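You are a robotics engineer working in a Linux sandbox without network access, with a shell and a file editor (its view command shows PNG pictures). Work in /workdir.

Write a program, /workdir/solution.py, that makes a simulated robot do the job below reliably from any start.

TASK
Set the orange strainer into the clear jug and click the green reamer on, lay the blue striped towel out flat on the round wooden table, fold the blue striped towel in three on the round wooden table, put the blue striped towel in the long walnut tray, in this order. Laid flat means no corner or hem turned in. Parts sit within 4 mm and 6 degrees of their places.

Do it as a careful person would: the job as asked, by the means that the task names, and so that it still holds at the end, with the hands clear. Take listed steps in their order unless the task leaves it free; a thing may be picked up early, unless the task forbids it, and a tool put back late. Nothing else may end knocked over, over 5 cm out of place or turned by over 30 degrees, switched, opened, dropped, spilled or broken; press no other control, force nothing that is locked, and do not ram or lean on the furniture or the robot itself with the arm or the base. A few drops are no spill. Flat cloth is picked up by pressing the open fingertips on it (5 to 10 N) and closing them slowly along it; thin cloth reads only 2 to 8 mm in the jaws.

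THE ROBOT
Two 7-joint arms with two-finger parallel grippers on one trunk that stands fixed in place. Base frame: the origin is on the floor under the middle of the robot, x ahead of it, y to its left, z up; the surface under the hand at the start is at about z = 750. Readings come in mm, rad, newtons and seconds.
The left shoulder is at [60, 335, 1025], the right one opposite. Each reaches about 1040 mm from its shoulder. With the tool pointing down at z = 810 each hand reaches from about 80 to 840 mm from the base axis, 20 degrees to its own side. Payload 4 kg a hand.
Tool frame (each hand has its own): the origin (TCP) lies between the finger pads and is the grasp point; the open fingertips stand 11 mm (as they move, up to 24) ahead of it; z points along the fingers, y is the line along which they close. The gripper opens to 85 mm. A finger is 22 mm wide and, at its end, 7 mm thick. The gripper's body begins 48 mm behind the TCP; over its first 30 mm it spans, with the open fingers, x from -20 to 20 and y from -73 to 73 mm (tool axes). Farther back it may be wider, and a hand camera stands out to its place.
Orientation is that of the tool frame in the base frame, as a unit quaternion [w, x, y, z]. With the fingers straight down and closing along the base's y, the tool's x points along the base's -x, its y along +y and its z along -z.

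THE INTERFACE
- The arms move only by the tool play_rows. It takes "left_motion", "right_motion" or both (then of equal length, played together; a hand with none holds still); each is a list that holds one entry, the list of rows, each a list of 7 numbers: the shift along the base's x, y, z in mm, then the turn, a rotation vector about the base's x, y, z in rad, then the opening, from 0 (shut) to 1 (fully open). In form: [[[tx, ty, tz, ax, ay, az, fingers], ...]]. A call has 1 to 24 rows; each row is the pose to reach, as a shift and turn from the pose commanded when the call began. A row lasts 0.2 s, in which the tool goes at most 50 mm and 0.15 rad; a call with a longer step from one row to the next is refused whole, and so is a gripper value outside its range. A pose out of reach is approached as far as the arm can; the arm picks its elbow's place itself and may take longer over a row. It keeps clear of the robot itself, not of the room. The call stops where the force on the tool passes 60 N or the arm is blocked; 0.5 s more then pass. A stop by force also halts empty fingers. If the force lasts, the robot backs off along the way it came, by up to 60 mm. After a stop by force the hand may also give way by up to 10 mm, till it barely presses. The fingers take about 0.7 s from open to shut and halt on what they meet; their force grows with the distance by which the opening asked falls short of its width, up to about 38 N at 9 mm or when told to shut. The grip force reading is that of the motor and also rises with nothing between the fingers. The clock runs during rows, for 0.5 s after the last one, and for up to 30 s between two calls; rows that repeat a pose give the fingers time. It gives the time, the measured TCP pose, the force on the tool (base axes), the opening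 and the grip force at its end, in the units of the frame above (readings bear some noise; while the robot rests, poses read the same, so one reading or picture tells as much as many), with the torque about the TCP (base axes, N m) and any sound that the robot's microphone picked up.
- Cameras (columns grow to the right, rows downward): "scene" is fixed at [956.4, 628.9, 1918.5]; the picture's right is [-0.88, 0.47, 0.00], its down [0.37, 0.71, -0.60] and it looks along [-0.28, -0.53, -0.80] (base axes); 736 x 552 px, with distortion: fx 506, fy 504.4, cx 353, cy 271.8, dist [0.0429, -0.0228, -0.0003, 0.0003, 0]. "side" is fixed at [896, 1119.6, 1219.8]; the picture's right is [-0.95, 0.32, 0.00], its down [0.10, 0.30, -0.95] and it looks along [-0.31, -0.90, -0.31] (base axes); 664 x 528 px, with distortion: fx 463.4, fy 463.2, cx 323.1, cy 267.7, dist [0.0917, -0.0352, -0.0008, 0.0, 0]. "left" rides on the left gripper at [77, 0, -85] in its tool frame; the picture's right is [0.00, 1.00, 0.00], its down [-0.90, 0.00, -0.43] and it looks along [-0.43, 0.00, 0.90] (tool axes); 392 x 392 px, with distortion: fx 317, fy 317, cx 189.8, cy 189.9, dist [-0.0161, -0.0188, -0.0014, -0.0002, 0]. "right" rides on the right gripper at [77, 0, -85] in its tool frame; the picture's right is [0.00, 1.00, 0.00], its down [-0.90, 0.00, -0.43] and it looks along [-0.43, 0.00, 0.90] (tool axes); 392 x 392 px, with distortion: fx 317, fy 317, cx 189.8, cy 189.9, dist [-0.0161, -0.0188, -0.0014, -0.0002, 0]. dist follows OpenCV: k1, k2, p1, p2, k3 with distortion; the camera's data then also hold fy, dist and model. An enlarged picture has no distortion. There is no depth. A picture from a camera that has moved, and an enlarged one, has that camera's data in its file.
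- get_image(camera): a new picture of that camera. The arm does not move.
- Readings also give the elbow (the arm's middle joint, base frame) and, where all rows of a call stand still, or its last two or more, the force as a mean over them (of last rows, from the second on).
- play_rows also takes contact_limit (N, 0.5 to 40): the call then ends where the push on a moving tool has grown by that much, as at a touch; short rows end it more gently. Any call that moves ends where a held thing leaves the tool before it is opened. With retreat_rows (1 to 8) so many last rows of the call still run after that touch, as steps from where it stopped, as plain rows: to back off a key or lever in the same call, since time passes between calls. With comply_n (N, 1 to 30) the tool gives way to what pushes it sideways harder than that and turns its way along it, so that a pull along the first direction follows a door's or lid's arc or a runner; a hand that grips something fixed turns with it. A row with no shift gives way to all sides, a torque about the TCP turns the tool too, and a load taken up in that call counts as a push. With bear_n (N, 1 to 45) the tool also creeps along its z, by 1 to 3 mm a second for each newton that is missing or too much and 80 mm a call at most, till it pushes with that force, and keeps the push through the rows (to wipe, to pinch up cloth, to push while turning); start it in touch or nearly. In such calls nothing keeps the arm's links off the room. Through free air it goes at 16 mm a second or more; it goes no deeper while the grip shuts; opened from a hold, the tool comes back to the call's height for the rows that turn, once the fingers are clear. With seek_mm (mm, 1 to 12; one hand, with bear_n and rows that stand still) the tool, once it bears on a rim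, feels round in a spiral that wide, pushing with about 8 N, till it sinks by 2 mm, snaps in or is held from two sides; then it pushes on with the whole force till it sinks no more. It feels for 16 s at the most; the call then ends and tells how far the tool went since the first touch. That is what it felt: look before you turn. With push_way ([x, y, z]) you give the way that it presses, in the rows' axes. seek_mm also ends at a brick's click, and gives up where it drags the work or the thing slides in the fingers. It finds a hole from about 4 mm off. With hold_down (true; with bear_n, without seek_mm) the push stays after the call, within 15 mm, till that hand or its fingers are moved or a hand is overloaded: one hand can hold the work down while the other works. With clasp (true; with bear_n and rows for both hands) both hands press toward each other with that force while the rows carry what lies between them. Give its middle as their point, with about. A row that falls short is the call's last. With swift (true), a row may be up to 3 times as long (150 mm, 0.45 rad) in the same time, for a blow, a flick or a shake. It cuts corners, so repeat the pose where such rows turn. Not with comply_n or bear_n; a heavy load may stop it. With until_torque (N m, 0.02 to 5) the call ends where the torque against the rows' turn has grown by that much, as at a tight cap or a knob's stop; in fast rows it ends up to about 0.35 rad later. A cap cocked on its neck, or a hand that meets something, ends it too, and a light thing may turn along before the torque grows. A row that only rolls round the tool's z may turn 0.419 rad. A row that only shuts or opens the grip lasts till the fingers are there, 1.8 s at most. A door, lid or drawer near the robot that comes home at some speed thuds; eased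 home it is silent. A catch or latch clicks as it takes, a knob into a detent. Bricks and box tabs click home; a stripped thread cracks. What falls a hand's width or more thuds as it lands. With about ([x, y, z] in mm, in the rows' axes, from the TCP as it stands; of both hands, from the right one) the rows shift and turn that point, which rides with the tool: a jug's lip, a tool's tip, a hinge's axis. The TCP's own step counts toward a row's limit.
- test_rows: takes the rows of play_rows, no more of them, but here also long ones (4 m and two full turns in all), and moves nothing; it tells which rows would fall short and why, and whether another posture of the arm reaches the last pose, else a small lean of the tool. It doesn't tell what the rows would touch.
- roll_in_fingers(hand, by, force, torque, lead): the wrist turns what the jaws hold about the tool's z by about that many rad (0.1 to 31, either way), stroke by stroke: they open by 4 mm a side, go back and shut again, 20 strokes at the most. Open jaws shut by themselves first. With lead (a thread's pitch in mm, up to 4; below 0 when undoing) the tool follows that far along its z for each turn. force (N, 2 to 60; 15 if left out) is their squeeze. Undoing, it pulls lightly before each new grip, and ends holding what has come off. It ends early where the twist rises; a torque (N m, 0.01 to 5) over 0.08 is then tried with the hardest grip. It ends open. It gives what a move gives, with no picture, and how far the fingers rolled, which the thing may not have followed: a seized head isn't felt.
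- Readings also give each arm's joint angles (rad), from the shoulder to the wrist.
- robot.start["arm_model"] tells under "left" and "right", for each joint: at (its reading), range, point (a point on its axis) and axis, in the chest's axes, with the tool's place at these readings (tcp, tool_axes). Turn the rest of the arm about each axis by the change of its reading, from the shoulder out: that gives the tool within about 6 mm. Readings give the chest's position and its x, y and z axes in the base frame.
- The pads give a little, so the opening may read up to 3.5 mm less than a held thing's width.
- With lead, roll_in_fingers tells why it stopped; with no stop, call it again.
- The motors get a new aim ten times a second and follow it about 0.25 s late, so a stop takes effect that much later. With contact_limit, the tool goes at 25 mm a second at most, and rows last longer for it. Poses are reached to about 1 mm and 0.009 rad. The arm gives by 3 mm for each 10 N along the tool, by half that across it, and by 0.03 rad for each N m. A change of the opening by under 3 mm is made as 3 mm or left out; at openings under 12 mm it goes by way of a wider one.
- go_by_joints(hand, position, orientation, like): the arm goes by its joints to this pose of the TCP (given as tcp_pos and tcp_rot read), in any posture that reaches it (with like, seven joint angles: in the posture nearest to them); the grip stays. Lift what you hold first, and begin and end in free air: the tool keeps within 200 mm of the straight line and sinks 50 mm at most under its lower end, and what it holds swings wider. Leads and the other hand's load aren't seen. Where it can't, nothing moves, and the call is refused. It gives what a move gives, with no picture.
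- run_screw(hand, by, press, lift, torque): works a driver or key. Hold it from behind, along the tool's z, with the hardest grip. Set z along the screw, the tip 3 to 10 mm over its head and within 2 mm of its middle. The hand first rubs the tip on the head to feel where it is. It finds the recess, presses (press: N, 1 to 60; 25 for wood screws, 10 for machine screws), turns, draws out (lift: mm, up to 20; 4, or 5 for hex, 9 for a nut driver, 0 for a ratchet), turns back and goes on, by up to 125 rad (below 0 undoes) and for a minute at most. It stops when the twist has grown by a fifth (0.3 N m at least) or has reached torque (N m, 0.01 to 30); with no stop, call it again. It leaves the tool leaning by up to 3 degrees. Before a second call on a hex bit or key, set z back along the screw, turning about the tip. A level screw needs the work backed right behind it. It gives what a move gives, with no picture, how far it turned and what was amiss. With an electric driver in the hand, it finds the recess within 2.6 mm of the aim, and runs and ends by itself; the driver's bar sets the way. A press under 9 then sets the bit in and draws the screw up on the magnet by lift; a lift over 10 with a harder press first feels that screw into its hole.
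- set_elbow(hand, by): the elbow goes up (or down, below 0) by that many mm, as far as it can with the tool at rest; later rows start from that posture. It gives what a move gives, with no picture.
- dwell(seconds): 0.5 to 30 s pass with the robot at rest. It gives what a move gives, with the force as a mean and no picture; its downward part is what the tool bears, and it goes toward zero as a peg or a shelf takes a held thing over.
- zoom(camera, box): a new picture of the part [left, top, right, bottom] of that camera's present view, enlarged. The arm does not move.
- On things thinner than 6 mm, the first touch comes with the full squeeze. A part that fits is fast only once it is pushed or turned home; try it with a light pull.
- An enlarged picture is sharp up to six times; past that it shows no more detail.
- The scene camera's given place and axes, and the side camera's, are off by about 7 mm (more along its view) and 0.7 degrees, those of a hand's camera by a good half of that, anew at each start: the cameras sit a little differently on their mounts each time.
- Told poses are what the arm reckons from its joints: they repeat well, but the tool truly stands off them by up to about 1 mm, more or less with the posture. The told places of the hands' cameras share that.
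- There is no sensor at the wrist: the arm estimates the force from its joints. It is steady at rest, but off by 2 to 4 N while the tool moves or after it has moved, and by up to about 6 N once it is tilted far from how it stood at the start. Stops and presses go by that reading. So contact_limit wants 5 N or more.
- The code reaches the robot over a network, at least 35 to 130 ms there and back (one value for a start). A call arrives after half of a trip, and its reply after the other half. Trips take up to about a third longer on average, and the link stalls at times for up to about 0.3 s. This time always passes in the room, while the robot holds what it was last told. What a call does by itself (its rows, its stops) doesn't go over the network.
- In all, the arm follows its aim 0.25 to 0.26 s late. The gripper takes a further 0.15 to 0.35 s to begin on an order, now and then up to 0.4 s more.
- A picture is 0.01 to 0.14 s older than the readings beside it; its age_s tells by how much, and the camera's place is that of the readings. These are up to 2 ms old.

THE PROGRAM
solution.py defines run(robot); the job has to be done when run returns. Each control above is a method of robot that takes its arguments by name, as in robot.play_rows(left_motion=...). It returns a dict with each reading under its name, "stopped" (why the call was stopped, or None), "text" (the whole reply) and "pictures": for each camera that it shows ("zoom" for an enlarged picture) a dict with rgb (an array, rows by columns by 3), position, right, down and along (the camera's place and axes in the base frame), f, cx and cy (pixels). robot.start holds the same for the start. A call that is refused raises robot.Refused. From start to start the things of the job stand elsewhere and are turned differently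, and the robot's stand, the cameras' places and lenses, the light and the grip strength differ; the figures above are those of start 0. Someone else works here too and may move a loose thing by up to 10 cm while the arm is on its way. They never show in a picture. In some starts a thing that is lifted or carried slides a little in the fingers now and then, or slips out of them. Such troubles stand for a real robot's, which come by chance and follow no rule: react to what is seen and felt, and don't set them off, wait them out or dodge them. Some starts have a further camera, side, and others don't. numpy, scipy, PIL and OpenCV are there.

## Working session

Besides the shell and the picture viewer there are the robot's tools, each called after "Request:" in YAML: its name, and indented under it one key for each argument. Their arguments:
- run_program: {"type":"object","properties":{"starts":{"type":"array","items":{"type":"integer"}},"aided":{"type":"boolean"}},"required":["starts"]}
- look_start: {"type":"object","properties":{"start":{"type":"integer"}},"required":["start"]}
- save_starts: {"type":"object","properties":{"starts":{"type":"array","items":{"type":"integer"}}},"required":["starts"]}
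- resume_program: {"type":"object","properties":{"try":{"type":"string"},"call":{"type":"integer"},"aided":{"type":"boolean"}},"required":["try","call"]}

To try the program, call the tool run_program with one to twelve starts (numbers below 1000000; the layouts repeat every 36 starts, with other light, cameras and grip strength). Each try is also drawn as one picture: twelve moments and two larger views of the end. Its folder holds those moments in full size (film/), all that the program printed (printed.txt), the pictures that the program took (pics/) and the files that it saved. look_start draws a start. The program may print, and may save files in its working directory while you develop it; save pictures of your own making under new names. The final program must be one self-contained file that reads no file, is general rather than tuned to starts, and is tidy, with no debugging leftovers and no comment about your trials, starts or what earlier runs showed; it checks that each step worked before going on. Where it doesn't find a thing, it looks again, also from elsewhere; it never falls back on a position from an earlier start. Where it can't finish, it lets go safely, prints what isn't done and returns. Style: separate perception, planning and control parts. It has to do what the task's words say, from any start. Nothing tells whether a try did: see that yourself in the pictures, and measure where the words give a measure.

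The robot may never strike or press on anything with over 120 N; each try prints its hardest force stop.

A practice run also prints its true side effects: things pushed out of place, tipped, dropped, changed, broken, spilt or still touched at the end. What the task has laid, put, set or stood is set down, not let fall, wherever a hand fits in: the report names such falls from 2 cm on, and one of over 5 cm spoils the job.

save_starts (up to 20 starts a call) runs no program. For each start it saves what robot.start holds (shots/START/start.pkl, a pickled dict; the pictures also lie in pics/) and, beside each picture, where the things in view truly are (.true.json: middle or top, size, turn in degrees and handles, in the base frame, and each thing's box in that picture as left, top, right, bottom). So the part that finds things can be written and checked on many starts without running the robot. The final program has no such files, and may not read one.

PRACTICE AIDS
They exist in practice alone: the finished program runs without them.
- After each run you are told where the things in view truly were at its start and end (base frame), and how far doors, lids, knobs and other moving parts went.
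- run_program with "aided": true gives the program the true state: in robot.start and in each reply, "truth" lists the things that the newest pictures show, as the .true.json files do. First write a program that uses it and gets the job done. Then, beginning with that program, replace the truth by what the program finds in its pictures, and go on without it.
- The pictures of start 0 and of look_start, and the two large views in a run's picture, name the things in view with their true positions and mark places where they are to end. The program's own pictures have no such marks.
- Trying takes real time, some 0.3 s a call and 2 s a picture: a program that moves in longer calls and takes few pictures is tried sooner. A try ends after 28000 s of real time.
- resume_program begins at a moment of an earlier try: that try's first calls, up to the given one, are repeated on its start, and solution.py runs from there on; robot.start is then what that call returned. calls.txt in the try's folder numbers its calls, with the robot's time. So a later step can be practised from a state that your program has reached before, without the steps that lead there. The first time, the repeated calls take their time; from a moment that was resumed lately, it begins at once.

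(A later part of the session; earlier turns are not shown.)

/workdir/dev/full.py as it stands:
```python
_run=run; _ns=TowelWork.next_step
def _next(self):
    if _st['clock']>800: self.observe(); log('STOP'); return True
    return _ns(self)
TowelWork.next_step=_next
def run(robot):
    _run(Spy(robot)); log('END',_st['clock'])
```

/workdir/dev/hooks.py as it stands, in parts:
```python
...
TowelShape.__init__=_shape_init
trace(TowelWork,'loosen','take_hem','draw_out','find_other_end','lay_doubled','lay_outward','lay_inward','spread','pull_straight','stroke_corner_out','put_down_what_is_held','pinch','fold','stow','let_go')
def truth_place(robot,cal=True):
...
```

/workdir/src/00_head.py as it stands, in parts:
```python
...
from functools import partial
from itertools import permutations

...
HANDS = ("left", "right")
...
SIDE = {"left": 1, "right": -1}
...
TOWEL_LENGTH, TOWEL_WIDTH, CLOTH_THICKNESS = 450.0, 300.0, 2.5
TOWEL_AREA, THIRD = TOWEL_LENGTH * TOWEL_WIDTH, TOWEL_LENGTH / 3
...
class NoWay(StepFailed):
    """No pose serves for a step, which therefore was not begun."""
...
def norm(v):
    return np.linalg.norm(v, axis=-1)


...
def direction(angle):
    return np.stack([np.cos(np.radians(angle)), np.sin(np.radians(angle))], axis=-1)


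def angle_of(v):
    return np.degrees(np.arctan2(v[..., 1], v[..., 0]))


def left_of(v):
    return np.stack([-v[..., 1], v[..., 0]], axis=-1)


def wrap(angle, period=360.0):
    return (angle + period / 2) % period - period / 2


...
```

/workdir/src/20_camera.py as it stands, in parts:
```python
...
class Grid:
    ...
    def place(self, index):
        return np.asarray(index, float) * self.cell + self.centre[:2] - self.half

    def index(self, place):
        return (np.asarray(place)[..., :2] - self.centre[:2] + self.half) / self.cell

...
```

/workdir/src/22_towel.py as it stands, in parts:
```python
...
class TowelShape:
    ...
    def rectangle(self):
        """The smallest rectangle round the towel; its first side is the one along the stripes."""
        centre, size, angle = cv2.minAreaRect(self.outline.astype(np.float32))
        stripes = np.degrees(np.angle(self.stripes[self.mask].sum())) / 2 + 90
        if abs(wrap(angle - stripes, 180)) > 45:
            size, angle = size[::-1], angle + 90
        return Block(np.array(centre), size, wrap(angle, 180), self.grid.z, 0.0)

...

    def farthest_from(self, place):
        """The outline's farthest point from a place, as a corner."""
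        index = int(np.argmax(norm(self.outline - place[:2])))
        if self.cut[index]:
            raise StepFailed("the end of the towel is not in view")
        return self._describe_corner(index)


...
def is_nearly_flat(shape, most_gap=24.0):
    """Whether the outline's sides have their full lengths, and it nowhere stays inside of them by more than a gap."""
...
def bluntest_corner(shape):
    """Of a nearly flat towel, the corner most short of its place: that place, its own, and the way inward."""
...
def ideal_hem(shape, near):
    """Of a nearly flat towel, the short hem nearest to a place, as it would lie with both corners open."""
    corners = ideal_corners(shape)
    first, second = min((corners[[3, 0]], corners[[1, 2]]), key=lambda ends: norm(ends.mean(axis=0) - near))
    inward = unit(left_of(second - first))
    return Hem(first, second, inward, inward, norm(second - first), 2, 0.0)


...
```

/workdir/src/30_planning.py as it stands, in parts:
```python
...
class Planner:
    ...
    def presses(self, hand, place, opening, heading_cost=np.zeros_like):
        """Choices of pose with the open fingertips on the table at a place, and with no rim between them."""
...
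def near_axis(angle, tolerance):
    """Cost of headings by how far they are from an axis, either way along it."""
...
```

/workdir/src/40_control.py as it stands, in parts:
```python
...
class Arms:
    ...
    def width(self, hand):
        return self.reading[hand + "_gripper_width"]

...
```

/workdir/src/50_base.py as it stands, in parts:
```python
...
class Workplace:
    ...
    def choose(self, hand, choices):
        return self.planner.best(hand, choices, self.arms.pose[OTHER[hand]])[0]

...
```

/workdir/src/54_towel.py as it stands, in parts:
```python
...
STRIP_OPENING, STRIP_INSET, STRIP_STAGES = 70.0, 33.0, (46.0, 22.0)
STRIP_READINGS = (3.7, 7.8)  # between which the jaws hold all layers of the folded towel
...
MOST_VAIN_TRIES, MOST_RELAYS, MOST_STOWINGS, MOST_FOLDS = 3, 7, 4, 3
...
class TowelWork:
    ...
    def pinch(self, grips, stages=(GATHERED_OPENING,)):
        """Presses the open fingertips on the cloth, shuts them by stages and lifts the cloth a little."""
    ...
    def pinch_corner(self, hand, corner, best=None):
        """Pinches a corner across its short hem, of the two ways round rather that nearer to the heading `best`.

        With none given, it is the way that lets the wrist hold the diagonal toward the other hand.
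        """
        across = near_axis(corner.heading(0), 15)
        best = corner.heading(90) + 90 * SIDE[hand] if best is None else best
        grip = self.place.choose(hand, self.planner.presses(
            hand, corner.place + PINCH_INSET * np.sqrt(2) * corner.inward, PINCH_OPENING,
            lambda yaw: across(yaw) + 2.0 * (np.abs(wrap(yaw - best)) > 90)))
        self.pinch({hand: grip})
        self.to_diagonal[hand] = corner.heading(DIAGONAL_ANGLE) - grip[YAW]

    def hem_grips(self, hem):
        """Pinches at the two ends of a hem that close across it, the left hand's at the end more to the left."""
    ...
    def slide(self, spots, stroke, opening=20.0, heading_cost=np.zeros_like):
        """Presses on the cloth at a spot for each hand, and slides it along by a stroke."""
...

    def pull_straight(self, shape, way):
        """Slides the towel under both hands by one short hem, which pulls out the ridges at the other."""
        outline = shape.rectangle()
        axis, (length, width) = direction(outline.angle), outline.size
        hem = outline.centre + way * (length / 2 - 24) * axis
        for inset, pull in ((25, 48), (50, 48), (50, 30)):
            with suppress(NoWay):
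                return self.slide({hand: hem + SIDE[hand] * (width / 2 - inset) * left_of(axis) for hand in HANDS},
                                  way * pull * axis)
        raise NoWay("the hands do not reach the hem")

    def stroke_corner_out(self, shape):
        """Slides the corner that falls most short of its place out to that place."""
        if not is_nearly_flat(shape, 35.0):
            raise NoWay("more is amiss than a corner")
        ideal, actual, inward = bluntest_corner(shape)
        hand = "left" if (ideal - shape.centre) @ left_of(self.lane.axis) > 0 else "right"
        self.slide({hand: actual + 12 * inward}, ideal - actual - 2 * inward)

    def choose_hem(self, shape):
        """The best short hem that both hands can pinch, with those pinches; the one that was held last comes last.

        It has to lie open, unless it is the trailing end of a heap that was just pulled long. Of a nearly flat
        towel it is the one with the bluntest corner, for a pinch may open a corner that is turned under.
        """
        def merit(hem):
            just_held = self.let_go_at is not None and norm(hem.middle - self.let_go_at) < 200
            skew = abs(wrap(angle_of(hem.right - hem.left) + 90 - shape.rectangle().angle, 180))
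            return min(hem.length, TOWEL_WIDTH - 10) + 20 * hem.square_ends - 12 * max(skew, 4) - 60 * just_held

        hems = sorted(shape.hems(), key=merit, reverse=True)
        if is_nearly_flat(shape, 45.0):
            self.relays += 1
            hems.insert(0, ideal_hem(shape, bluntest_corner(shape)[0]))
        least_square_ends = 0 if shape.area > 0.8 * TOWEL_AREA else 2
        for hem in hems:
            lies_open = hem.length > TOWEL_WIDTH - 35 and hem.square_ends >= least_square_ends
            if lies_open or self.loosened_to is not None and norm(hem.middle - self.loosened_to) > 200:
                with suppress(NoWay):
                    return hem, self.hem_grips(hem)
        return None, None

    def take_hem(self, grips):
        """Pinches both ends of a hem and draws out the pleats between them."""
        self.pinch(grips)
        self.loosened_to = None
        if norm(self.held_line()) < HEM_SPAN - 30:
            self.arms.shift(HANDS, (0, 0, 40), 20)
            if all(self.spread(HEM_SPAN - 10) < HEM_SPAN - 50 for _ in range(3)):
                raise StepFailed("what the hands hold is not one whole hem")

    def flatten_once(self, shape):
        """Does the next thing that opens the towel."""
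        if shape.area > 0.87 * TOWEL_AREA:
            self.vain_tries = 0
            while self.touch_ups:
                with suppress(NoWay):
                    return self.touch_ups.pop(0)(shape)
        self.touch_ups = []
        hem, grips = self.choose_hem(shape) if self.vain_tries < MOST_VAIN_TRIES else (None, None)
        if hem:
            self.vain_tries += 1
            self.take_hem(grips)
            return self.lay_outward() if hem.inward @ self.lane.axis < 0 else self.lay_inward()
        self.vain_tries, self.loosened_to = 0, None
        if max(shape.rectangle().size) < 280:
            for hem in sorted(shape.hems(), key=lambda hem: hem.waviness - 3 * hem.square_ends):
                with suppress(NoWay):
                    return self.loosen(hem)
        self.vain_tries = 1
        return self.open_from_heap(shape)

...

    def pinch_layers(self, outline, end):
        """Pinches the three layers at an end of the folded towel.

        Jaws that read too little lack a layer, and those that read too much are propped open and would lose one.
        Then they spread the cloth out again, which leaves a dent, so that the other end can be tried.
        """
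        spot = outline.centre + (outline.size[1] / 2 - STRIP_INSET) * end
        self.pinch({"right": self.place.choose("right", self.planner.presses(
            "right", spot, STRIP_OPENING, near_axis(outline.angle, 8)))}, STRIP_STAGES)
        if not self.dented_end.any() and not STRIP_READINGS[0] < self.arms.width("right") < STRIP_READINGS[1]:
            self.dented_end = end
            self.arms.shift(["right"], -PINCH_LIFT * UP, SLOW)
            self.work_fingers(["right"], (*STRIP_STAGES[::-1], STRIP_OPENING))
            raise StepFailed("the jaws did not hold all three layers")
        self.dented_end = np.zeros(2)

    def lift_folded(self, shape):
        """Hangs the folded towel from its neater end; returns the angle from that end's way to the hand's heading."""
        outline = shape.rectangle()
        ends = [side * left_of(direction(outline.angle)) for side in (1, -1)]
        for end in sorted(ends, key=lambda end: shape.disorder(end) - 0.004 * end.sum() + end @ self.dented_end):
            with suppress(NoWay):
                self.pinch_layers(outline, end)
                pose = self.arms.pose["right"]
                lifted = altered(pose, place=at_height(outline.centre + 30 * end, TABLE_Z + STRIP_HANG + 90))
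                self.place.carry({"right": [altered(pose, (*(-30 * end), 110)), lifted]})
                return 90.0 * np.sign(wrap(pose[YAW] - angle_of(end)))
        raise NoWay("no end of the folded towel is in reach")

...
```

```bash
cd /workdir && python3 - <<'E'
p='src/54_towel.py'; s=open(p).read()
def rep(a,b):
    global s
    assert s.count(a)==1,(s.count(a),a); s=s.replace(a,b)
rep("lambda yaw: across(yaw) + 2.0 * (np.abs(wrap(yaw - best)) > 90)))","lambda yaw: np.minimum(across(yaw), 40) + 2.0 * (np.abs(wrap(yaw - best)) > 90)))")
old=s[s.index('    def pull_straight(self'):s.index('    def stroke_corner_out')]
rep(old,'''    def slide_hem(self, outline, way, strokes):
        """Slides the towel under both hands by its far or near short hem (way 1 or -1), by the first possible stroke."""
        axis, (length, width) = direction(outline.angle), outline.size
        hem = outline.centre + way * (length / 2 - 24) * axis
        for stroke, inset in product(strokes, (25, 50)):
            with suppress(NoWay):
                return self.slide({hand: hem + SIDE[hand] * (width / 2 - inset) * left_of(axis) for hand in HANDS}, stroke)
        raise NoWay("the hands do not reach the hem")

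    def pull_straight(self, shape, way):
        """Pulls at one short hem, which draws out the ridges at the other."""
        outline = shape.rectangle()
        self.slide_hem(outline, way, [way * pull * direction(outline.angle) for pull in (48, 30)])

    def pull_home(self, shape):
        """Pulls an open towel back to the lane's near end, where the hands reach both of its hems."""
        outline = shape.rectangle()
        stroke = self.lane.origin - (outline.centre - outline.size[0] / 2 * direction(outline.angle))
        if shape.area < 0.8 * TOWEL_AREA or norm(stroke) < 25 or stroke @ direction(outline.angle) > 0:
            raise NoWay("the towel cannot be pulled nearer")
        self.slide_hem(outline, -1, [stroke])

''')
old=s[s.index('    def choose_hem(self'):s.index('    def take_hem')]
rep(old,'''    def usable_hems(self, shape):
        """The short hems to lay the towel by, best first: whole, square to the stripes and not just let go of.

        They have to lie open, but for the trailing end of a heap that was just pulled long. Of a nearly flat
        towel the best is the one with the bluntest corner, for a pinch may open a corner that is turned under.
        """
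        def merit(hem):
            just_held = self.let_go_at is not None and norm(hem.middle - self.let_go_at) < 200
            skew = abs(wrap(angle_of(hem.right - hem.left) + 90 - shape.rectangle().angle, 180))
            return min(hem.length, TOWEL_WIDTH - 10) + 20 * hem.square_ends - 12 * max(skew, 4) - 60 * just_held

        def is_usable(hem):
            lies_open = hem.length > TOWEL_WIDTH - 35 and (hem.square_ends == 2 or shape.area > 0.8 * TOWEL_AREA)
            return lies_open or self.loosened_to is not None and norm(hem.middle - self.loosened_to) > 200

        hems = sorted(filter(is_usable, shape.hems()), key=merit, reverse=True)
        if is_nearly_flat(shape, 45.0):
            self.relays += 1
            hems.insert(0, ideal_hem(shape, bluntest_corner(shape)[0]))
        return hems

''')
rep('''        hem, grips = self.choose_hem(shape) if self.vain_tries < MOST_VAIN_TRIES else (None, None)
        if hem:
            self.vain_tries += 1
''','''        for hem in self.usable_hems(shape) if self.vain_tries < MOST_VAIN_TRIES else ():
            try:
                grips = self.hem_grips(hem)
            except NoWay:
                with suppress(NoWay):
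                    return self.pull_home(shape)
                continue
            self.vain_tries += 1
''')
rep('''    def pinch_layers(self, outline, end):''','''    def pinch_layers(self, shape, end):''')
rep('''        spot = outline.centre + (outline.size[1] / 2 - STRIP_INSET) * end
        self.pinch({"right": self.place.choose("right", self.planner.presses(
            "right", spot, STRIP_OPENING, near_axis(outline.angle, 8)))}, STRIP_STAGES)
        if not self.dented_end.any() and not STRIP_READINGS[0] < self.arms.width("right") < STRIP_READINGS[1]:
''','''        spot = shape.edge_toward(end) - STRIP_INSET * end
        self.pinch({"right": self.place.choose("right", self.planner.presses(
            "right", spot, STRIP_OPENING, near_axis(angle_of(end) + 90, 8)))}, STRIP_STAGES)
        if self.stowings < MOST_STOWINGS and not STRIP_READINGS[0] < self.arms.width("right") < STRIP_READINGS[1]:
''')
rep("self.pinch_layers(outline, end)","self.pinch_layers(shape, end)")
open(p,'w').write(s)
p='src/22_towel.py'; s=open(p).read()
rep('''    def farthest_from(self, place):''','''    def edge_toward(self, way):
        """Where a line from the middle of the towel's rectangle leaves the towel."""
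        middle = self.rectangle().centre
        offsets = self.outline - middle
        return middle + way * np.max(offsets[np.abs(offsets @ left_of(way)) < 12] @ way)

    def farthest_from(self, place):''')
open(p,'w').write(s)
p='src/00_head.py'; s=open(p).read()
rep("from itertools import permutations","from itertools import permutations, product")
open(p,'w').write(s)
E
sed -i "s/'pull_straight',/'pull_straight','pull_home',/" dev/hooks.py; grep -n "pull_straight" tools/seq.py; sed -i "s/_st\['clock'\]>800/_st['clock']>1000/" dev/full.py; tools/build.sh full
```

```text
3:SHORT={'pull_straight':'pull','stroke_corner_out':'stroke','lift_corner':'LIFT','lay_inward':'IN','lay_outward':'OUT','draw_out':'draw','fold':'FOLD','stow':'STOW','loosen':'loosen'}
2112 solution.py
05:55:39
```

```bash
cd /workdir && sed -i "s/SHORT={/SHORT={'pull_home':'HOME',/" tools/seq.py && cp solution.py sol_079.py && echo ok
```

```text
ok
```

Request:
run_program:
  starts: [344,345,346,347,348,349,350,351,352,353,354,355]

```text
start 344: the program ran to its end; ended at 366 s after 171 calls; force stops 0; side effects: none; picture: runs/079_start344/film.png
truly, at the start (base frame, mm): press jug middle [616.0, 9.0, 784.0], turned -90.0 degrees; press strainer middle [701.0, 9.0, 767.0], turned -90.0 degrees; reamer middle [656.0, 94.0, 776.0], turned -90.0 degrees; blue striped towel middle [586.0, -218.0, 770.0], its own corners [[476.0, -175.0, 756.0], [485.0, -283.0, 753.0], [614.0, -245.0, 780.0], [683.0, -155.0, 751.0]], 24% lying open; round wooden table top [833.0, -231.0, 750.0], turned -90.0 degrees; long walnut tray inside top [721.0, -506.0, 755.0], turned -90.0 degrees; press tray middle [656.0, 49.0, 756.0], turned -90.0 degrees
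truly, at the end (base frame, mm): press jug middle [616.0, 8.0, 784.0], turned -90.0 degrees; press strainer middle [616.0, 8.0, 817.0], turned -31.0 degrees; reamer middle [616.0, 8.0, 838.0], turned -130.0 degrees; blue striped towel middle [751.0, -509.0, 759.0], its own corners [[895.0, -452.0, 756.0], [605.0, -446.0, 756.0], [605.0, -571.0, 761.0], [894.0, -573.0, 763.0]], 34% lying open; round wooden table top [833.0, -231.0, 750.0], turned -90.0 degrees; long walnut tray inside top [721.0, -506.0, 755.0], turned -90.0 degrees; long walnut tray middle [721.0, -506.0, 762.0], turned -90.0 degrees
All steps are done.

start 345: the program ran to its end; ended at 381 s after 168 calls; force stops 0; side effects: none; picture: runs/079_start345/film.png
truly, at the start (base frame, mm): press jug middle [616.0, 9.0, 784.0], turned -90.0 degrees; press strainer middle [701.0, 9.0, 767.0], turned -90.0 degrees; reamer middle [656.0, 94.0, 776.0], turned -90.0 degrees; blue striped towel middle [586.0, -218.0, 770.0], its own corners [[476.0, -175.0, 756.0], [485.0, -283.0, 753.0], [614.0, -245.0, 780.0], [683.0, -155.0, 751.0]], 24% lying open; round wooden table top [833.0, -231.0, 750.0], turned -90.0 degrees; long walnut tray inside top [721.0, -506.0, 755.0], turned -90.0 degrees; press tray middle [656.0, 49.0, 756.0], turned -90.0 degrees
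truly, at the end (base frame, mm): press jug middle [616.0, 6.0, 784.0], turned -92.0 degrees; press strainer middle [616.0, 5.0, 817.0], turned -26.0 degrees; reamer middle [616.0, 5.0, 838.0], turned -114.0 degrees; blue striped towel middle [728.0, -506.0, 759.0], its own corners [[863.0, -449.0, 756.0], [568.0, -460.0, 757.0], [598.0, -577.0, 767.0], [882.0, -557.0, 761.0]], 36% lying open; round wooden table top [833.0, -231.0, 750.0], turned -90.0 degrees; long walnut tray inside top [721.0, -506.0, 755.0], turned -90.0 degrees; long walnut tray middle [721.0, -506.0, 762.0], turned -90.0 degrees
All steps are done.

start 346: the program ran to its end; ended at 424 s after 189 calls; force stops 0; side effects: none; picture: runs/079_start346/film.png
truly, at the start (base frame, mm): press jug middle [616.0, -91.0, 784.0], turned -90.0 degrees; press strainer middle [701.0, -91.0, 767.0], turned -90.0 degrees; reamer middle [656.0, -6.0, 776.0], turned -90.0 degrees; blue striped towel middle [586.0, -318.0, 770.0], its own corners [[476.0, -275.0, 756.0], [485.0, -383.0, 753.0], [614.0, -345.0, 780.0], [683.0, -255.0, 751.0]], 24% lying open; round wooden table top [833.0, -331.0, 750.0], turned -90.0 degrees; long walnut tray inside top [721.0, -606.0, 755.0], turned -90.0 degrees; press tray middle [656.0, -51.0, 756.0], turned -90.0 degrees
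truly, at the end (base frame, mm): press jug middle [618.0, -89.0, 784.0], turned -90.0 degrees; press strainer middle [618.0, -89.0, 817.0], turned -37.0 degrees; reamer middle [618.0, -89.0, 838.0], turned -144.0 degrees; blue striped towel middle [732.0, -603.0, 760.0], its own corners [[588.0, -664.0, 756.0], [850.0, -646.0, 756.0], [872.0, -542.0, 774.0], [584.0, -548.0, 767.0]], 35% lying open; round wooden table top [833.0, -331.0, 750.0], turned -90.0 degrees; long walnut tray inside top [721.0, -606.0, 755.0], turned -90.0 degrees; long walnut tray middle [721.0, -606.0, 762.0], turned -90.0 degrees
All steps are done.

start 347: the program ran to its end; ended at 350 s after 150 calls; force stops 0; side effects: none; picture: runs/079_start347/film.png
truly, at the start (base frame, mm): press jug middle [616.0, -41.0, 784.0], turned -90.0 degrees; press strainer middle [701.0, -41.0, 767.0], turned -90.0 degrees; reamer middle [656.0, 44.0, 776.0], turned -90.0 degrees; blue striped towel middle [586.0, -268.0, 770.0], its own corners [[476.0, -225.0, 756.0], [485.0, -333.0, 753.0], [614.0, -295.0, 780.0], [683.0, -205.0, 751.0]], 24% lying open; round wooden table top [833.0, -281.0, 750.0], turned -90.0 degrees; long walnut tray inside top [721.0, -556.0, 755.0], turned -90.0 degrees; press tray middle [656.0, -1.0, 756.0], turned -90.0 degrees
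truly, at the end (base frame, mm): press jug middle [617.0, -44.0, 784.0], turned -90.0 degrees; press strainer middle [617.0, -44.0, 817.0], turned -29.0 degrees; reamer middle [617.0, -44.0, 838.0], turned -126.0 degrees; blue striped towel middle [729.0, -556.0, 759.0], its own corners [[865.0, -487.0, 756.0], [571.0, -518.0, 758.0], [585.0, -610.0, 762.0], [875.0, -617.0, 760.0]], 36% lying open; round wooden table top [833.0, -281.0, 750.0], turned -90.0 degrees; long walnut tray inside top [721.0, -556.0, 755.0], turned -90.0 degrees; long walnut tray middle [721.0, -556.0, 762.0], turned -90.0 degrees
All steps are done.

start 348: the program ran to its end; ended at 329 s after 150 calls; force stops 0; side effects: none; picture: runs/079_start348/film.png
truly, at the start (base frame, mm): press jug middle [666.0, 59.0, 784.0], turned -90.0 degrees; press strainer middle [751.0, 59.0, 767.0], turned -90.0 degrees; reamer middle [706.0, 144.0, 776.0], turned -90.0 degrees; blue striped towel middle [636.0, -168.0, 770.0], its own corners [[526.0, -125.0, 756.0], [535.0, -233.0, 753.0], [664.0, -195.0, 780.0], [733.0, -105.0, 751.0]], 24% lying open; round wooden table top [883.0, -181.0, 750.0], turned -90.0 degrees; long walnut tray inside top [771.0, -456.0, 755.0], turned -90.0 degrees; press tray middle [706.0, 99.0, 756.0], turned -90.0 degrees
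truly, at the end (base frame, mm): press jug middle [668.0, 59.0, 784.0], turned -89.0 degrees; press strainer middle [668.0, 59.0, 817.0], turned -81.0 degrees; reamer middle [668.0, 59.0, 838.0], turned -111.0 degrees; blue striped towel middle [776.0, -456.0, 758.0], its own corners [[914.0, -389.0, 756.0], [617.0, -415.0, 757.0], [631.0, -514.0, 762.0], [925.0, -518.0, 758.0]], 37% lying open; round wooden table top [883.0, -181.0, 750.0], turned -90.0 degrees; long walnut tray inside top [771.0, -456.0, 755.0], turned -90.0 degrees; long walnut tray middle [771.0, -456.0, 762.0], turned -90.0 degrees
All steps are done.

start 349: the program ran to its end; ended at 360 s after 165 calls; force stops 0; side effects: none; picture: runs/079_start349/film.png
truly, at the start (base frame, mm): press jug middle [616.0, -41.0, 784.0], turned -90.0 degrees; press strainer middle [701.0, -41.0, 767.0], turned -90.0 degrees; reamer middle [656.0, 44.0, 776.0], turned -90.0 degrees; blue striped towel middle [586.0, -268.0, 770.0], its own corners [[476.0, -225.0, 756.0], [485.0, -333.0, 753.0], [614.0, -295.0, 780.0], [683.0, -205.0, 751.0]], 24% lying open; round wooden table top [833.0, -281.0, 750.0], turned -90.0 degrees; long walnut tray inside top [721.0, -556.0, 755.0], turned -90.0 degrees; press tray middle [656.0, -1.0, 756.0], turned -90.0 degrees
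truly, at the end (base frame, mm): press jug middle [616.0, -41.0, 784.0], turned -90.0 degrees; press strainer middle [616.0, -41.0, 817.0], turned -38.0 degrees; reamer middle [616.0, -41.0, 838.0], turned -141.0 degrees; blue striped towel middle [740.0, -565.0, 759.0], its own corners [[873.0, -501.0, 756.0], [580.0, -532.0, 760.0], [607.0, -642.0, 774.0], [898.0, -622.0, 763.0]], 37% lying open; round wooden table top [833.0, -281.0, 750.0], turned -90.0 degrees; long walnut tray inside top [721.0, -556.0, 755.0], turned -90.0 degrees; long walnut tray middle [721.0, -556.0, 762.0], turned -90.0 degrees
Trying anew: the strainer is no longer where it was seen
All steps are done.

start 350: the program ran to its end; ended at 368 s after 176 calls; force stops 0; side effects: none; picture: runs/079_start350/film.png
truly, at the start (base frame, mm): press jug middle [616.0, -41.0, 784.0], turned -90.0 degrees; press strainer middle [701.0, -41.0, 767.0], turned -90.0 degrees; reamer middle [656.0, 44.0, 776.0], turned -90.0 degrees; blue striped towel middle [586.0, -268.0, 770.0], its own corners [[476.0, -225.0, 756.0], [485.0, -333.0, 753.0], [614.0, -295.0, 780.0], [683.0, -205.0, 751.0]], 24% lying open; round wooden table top [833.0, -281.0, 750.0], turned -90.0 degrees; long walnut tray inside top [721.0, -556.0, 755.0], turned -90.0 degrees; press tray middle [656.0, -1.0, 756.0], turned -90.0 degrees
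truly, at the end (base frame, mm): press jug middle [619.0, -40.0, 784.0], turned -90.0 degrees; press strainer middle [618.0, -40.0, 817.0], turned -38.0 degrees; reamer middle [618.0, -40.0, 838.0], turned -141.0 degrees; blue striped towel middle [729.0, -558.0, 759.0], its own corners [[581.0, -627.0, 756.0], [877.0, -611.0, 756.0], [859.0, -492.0, 768.0], [586.0, -501.0, 762.0]], 36% lying open; round wooden table top [833.0, -281.0, 750.0], turned -90.0 degrees; long walnut tray inside top [721.0, -556.0, 755.0], turned -90.0 degrees; long walnut tray middle [721.0, -556.0, 762.0], turned -90.0 degrees
Trying anew: the jaws did not hold all three layers
All steps are done.

start 351: the program ran to its end; ended at 366 s after 167 calls; force stops 0; side effects: none; picture: runs/079_start351/film.png
truly, at the start (base frame, mm): press jug middle [666.0, 9.0, 784.0], turned -90.0 degrees; press strainer middle [751.0, 9.0, 767.0], turned -90.0 degrees; reamer middle [706.0, 94.0, 776.0], turned -90.0 degrees; blue striped towel middle [636.0, -218.0, 770.0], its own corners [[526.0, -175.0, 756.0], [535.0, -283.0, 753.0], [664.0, -245.0, 780.0], [733.0, -155.0, 751.0]], 24% lying open; round wooden table top [883.0, -231.0, 750.0], turned -90.0 degrees; long walnut tray inside top [771.0, -506.0, 755.0], turned -90.0 degrees
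truly, at the end (base frame, mm): press jug middle [666.0, 10.0, 784.0], turned -90.0 degrees; press strainer middle [665.0, 10.0, 817.0], turned -54.0 degrees; reamer middle [665.0, 10.0, 838.0], turned -120.0 degrees; blue striped towel middle [775.0, -510.0, 759.0], its own corners [[911.0, -449.0, 756.0], [615.0, -470.0, 756.0], [646.0, -591.0, 768.0], [936.0, -565.0, 764.0]], 36% lying open; round wooden table top [883.0, -231.0, 750.0], turned -90.0 degrees; long walnut tray inside top [771.0, -506.0, 755.0], turned -90.0 degrees; long walnut tray middle [771.0, -506.0, 762.0], turned -90.0 degrees
Trying anew: the strainer is no longer where it was seen
All steps are done.

start 352: the program ran to its end; ended at 358 s after 154 calls; force stops 0; side effects: none; picture: runs/079_start352/film.png
truly, at the start (base frame, mm): press jug middle [616.0, 9.0, 784.0], turned -90.0 degrees; press strainer middle [701.0, 9.0, 767.0], turned -90.0 degrees; reamer middle [656.0, 94.0, 776.0], turned -90.0 degrees; blue striped towel middle [586.0, -218.0, 770.0], its own corners [[476.0, -175.0, 756.0], [485.0, -283.0, 753.0], [614.0, -245.0, 780.0], [683.0, -155.0, 751.0]], 24% lying open; round wooden table top [833.0, -231.0, 750.0], turned -90.0 degrees; long walnut tray inside top [721.0, -506.0, 755.0], turned -90.0 degrees; press tray middle [656.0, 49.0, 756.0], turned -90.0 degrees
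truly, at the end (base frame, mm): press jug middle [619.0, 7.0, 784.0], turned -91.0 degrees; press strainer middle [619.0, 7.0, 817.0], turned -32.0 degrees; reamer middle [619.0, 7.0, 838.0], turned -136.0 degrees; blue striped towel middle [739.0, -511.0, 759.0], its own corners [[881.0, -451.0, 756.0], [588.0, -461.0, 756.0], [596.0, -576.0, 765.0], [883.0, -572.0, 766.0]], 36% lying open; round wooden table top [833.0, -231.0, 750.0], turned -90.0 degrees; long walnut tray inside top [721.0, -506.0, 755.0], turned -90.0 degrees; long walnut tray middle [721.0, -506.0, 762.0], turned -90.0 degrees
All steps are done.

start 353: the program ran to its end; ended at 340 s after 159 calls; force stops 0; side effects: none; picture: runs/079_start353/film.png
truly, at the start (base frame, mm): press jug middle [516.0, 9.0, 784.0], turned -90.0 degrees; press strainer middle [601.0, 9.0, 767.0], turned -90.0 degrees; reamer middle [556.0, 94.0, 776.0], turned -90.0 degrees; blue striped towel middle [486.0, -218.0, 770.0], its own corners [[376.0, -175.0, 756.0], [385.0, -283.0, 753.0], [514.0, -245.0, 780.0], [583.0, -155.0, 751.0]], 24% lying open; round wooden table top [733.0, -231.0, 750.0], turned -90.0 degrees; long walnut tray inside top [621.0, -506.0, 755.0], turned -90.0 degrees; press tray middle [556.0, 49.0, 756.0], turned -90.0 degrees
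truly, at the end (base frame, mm): press jug middle [514.0, 11.0, 784.0], turned -90.0 degrees; press strainer middle [514.0, 11.0, 817.0], turned -94.0 degrees; reamer middle [514.0, 11.0, 838.0], turned -114.0 degrees; blue striped towel middle [631.0, -509.0, 759.0], its own corners [[761.0, -445.0, 756.0], [467.0, -483.0, 757.0], [488.0, -564.0, 764.0], [775.0, -573.0, 770.0]], 38% lying open; round wooden table top [733.0, -231.0, 750.0], turned -90.0 degrees; long walnut tray inside top [621.0, -506.0, 755.0], turned -90.0 degrees; long walnut tray middle [621.0, -506.0, 762.0], turned -90.0 degrees
All steps are done.

start 354: the program ran to its end; ended at 354 s after 162 calls; force stops 0; side effects: none; picture: runs/079_start354/film.png
truly, at the start (base frame, mm): press jug middle [616.0, -41.0, 784.0], turned -90.0 degrees; press strainer middle [701.0, -41.0, 767.0], turned -90.0 degrees; reamer middle [656.0, 44.0, 776.0], turned -90.0 degrees; blue striped towel middle [586.0, -268.0, 770.0], its own corners [[476.0, -225.0, 756.0], [485.0, -333.0, 753.0], [614.0, -295.0, 780.0], [683.0, -205.0, 751.0]], 24% lying open; round wooden table top [833.0, -281.0, 750.0], turned -90.0 degrees; long walnut tray inside top [721.0, -556.0, 755.0], turned -90.0 degrees; press tray middle [656.0, -1.0, 756.0], turned -90.0 degrees
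truly, at the end (base frame, mm): press jug middle [617.0, -41.0, 784.0], turned -90.0 degrees; press strainer middle [617.0, -42.0, 817.0], turned -31.0 degrees; reamer middle [617.0, -42.0, 838.0], turned -142.0 degrees; blue striped towel middle [740.0, -554.0, 758.0], its own corners [[889.0, -500.0, 756.0], [596.0, -492.0, 756.0], [593.0, -613.0, 763.0], [887.0, -620.0, 761.0]], 36% lying open; round wooden table top [833.0, -281.0, 750.0], turned -90.0 degrees; long walnut tray inside top [721.0, -556.0, 755.0], turned -90.0 degrees; long walnut tray middle [721.0, -556.0, 762.0], turned -90.0 degrees
All steps are done.

start 355: the program ran to its end; ended at 894 s after 397 calls; force stops 0; side effects: none; picture: runs/079_start355/film.png
truly, at the start (base frame, mm): press jug middle [616.0, -41.0, 784.0], turned -90.0 degrees; press strainer middle [701.0, -41.0, 767.0], turned -90.0 degrees; reamer middle [656.0, 44.0, 776.0], turned -90.0 degrees; blue striped towel middle [586.0, -268.0, 770.0], its own corners [[476.0, -225.0, 756.0], [485.0, -333.0, 753.0], [614.0, -295.0, 780.0], [683.0, -205.0, 751.0]], 24% lying open; round wooden table top [833.0, -281.0, 750.0], turned -90.0 degrees; long walnut tray inside top [721.0, -556.0, 755.0], turned -90.0 degrees; press tray middle [656.0, -1.0, 756.0], turned -90.0 degrees
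truly, at the end (base frame, mm): press jug middle [617.0, -40.0, 784.0], turned -90.0 degrees; press strainer middle [617.0, -40.0, 817.0], turned -37.0 degrees; reamer middle [617.0, -40.0, 838.0], turned -141.0 degrees; blue striped towel middle [740.0, -539.0, 760.0], its own corners [[874.0, -619.0, 764.0], [606.0, -582.0, 782.0], [593.0, -467.0, 756.0], [873.0, -490.0, 756.0]], 34% lying open; round wooden table top [833.0, -281.0, 750.0], turned -90.0 degrees; long walnut tray inside top [721.0, -556.0, 755.0], turned -90.0 degrees; long walnut tray middle [721.0, -556.0, 762.0], turned -90.0 degrees
Trying anew: the towel is not in view
Trying anew: the other end of the short hem was not found
All steps are done.
```

```bash
cd /workdir; ls; ls runs | tail -15; wc -l src/*.py; python3 tools/seq.py 079 x
```

```text
__pycache__
dev
pics
runs
shots
sol_079.py
solution.py
src
src_bak_0135
src_bak_0335
src_bak_0500
src_bak_1815
src_bak_1915
src_bak_2035
src_bak_2325
start0
tools
view
078_start35
078_start4
078_start7
079_start344
079_start345
079_start346
079_start347
079_start348
079_start349
079_start350
079_start351
079_start352
079_start353
079_start354
079_start355
   115 src/00_head.py
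   113 src/20_camera.py
   190 src/21_things.py
   253 src/22_towel.py
   301 src/30_planning.py
   161 src/40_control.py
   130 src/50_base.py
   250 src/52_press.py
   494 src/54_towel.py
  2007 total
079_start344 loosen | IN #3 g15/44 pull #4 g12/49 stroke #5 g8/68 FOLD #6 A0.33 155x303 d0.018 STOW #7 A0.33 155x294 d0.000 END 365.6
079_start345 loosen | IN #3 g24/58 pull #4 g14/39 stroke #5 g7/70 FOLD #6 A0.34 158x307 d0.002 STOW #7 A0.34 158x314 d0.049 END 380.6
079_start346 loosen | IN #3 g12/63 #4 g13/66 pull #5 g7/71 FOLD #6 A0.34 159x302 d0.000 STOW #7 A0.34 160x306 d0.000 STOW #8 A0.34 161x299 d0.002 END 423.9
079_start347 loosen | IN #3 g11/68 FOLD #4 A0.35 158x305 d0.000 STOW #5 A0.34 170x305 d0.000 END 349.8
079_start348 loosen | IN #3 g13/71 FOLD #4 A0.34 156x302 d0.000 STOW #5 A0.35 163x311 d0.000 END 329.1
079_start349 <the strainer is no longer where it was seen> loosen #2 A0.54 | IN #3 g11/65 FOLD #4 A0.34 159x308 d0.005 STOW #5 A0.34 159x315 d0.005 END 359.8
079_start350 loosen | IN #3 g7/71 FOLD #4 A0.35 157x305 d0.000 STOW <the jaws did not hold all three layers> #5 A0.33 161x293 d0.003 STOW #6 A0.34 160x303 d0.040 END 368.0
079_start351 <the strainer is no longer where it was seen> loosen #2 A0.55 | IN #3 g17/51 pull #4 g11/54 FOLD #5 A0.34 157x309 d0.004 STOW #6 A0.35 161x316 d0.015 END 365.9
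079_start352 loosen | IN #3 g11/69 FOLD #4 A0.34 155x303 d0.000 STOW #5 A0.34 161x300 d0.000 END 357.4
079_start353 loosen | IN #3 g18/69 pull #4 g12/54 FOLD #5 A0.34 159x303 d0.000 STOW #6 A0.36 172x320 d0.000 END 340.1
079_start354 loosen | IN #3 g9/71 pull #4 g7/74 FOLD #5 A0.34 156x301 d0.000 STOW #6 A0.34 158x296 d0.001 END 354.0
079_start355 loosen | IN #3 g14/61 pull #4 g10/69 FOLD #5 A0.34 156x306 d0.028 STOW #6 A0.34 160x319 d0.054 STOW #7 A0.24 draw <the towel is not in view> #8 A0.26 #9 A0.25 draw #10 A0.14 draw #11 A0.17 draw #12 A0.18 #13 A0.24 <the other end of the short hem was not foun> #14 A0.46 #15 A0.50 draw #16 A0.22 #17 A0.23 | OUT #18 g10/0 #19 g9/69 pull #20 g9/0 #21 g8/65 FOLD #22 A0.33 159x297 d0.000 STOW #23 A0.32 155x300 d0.009 END 894.1
```

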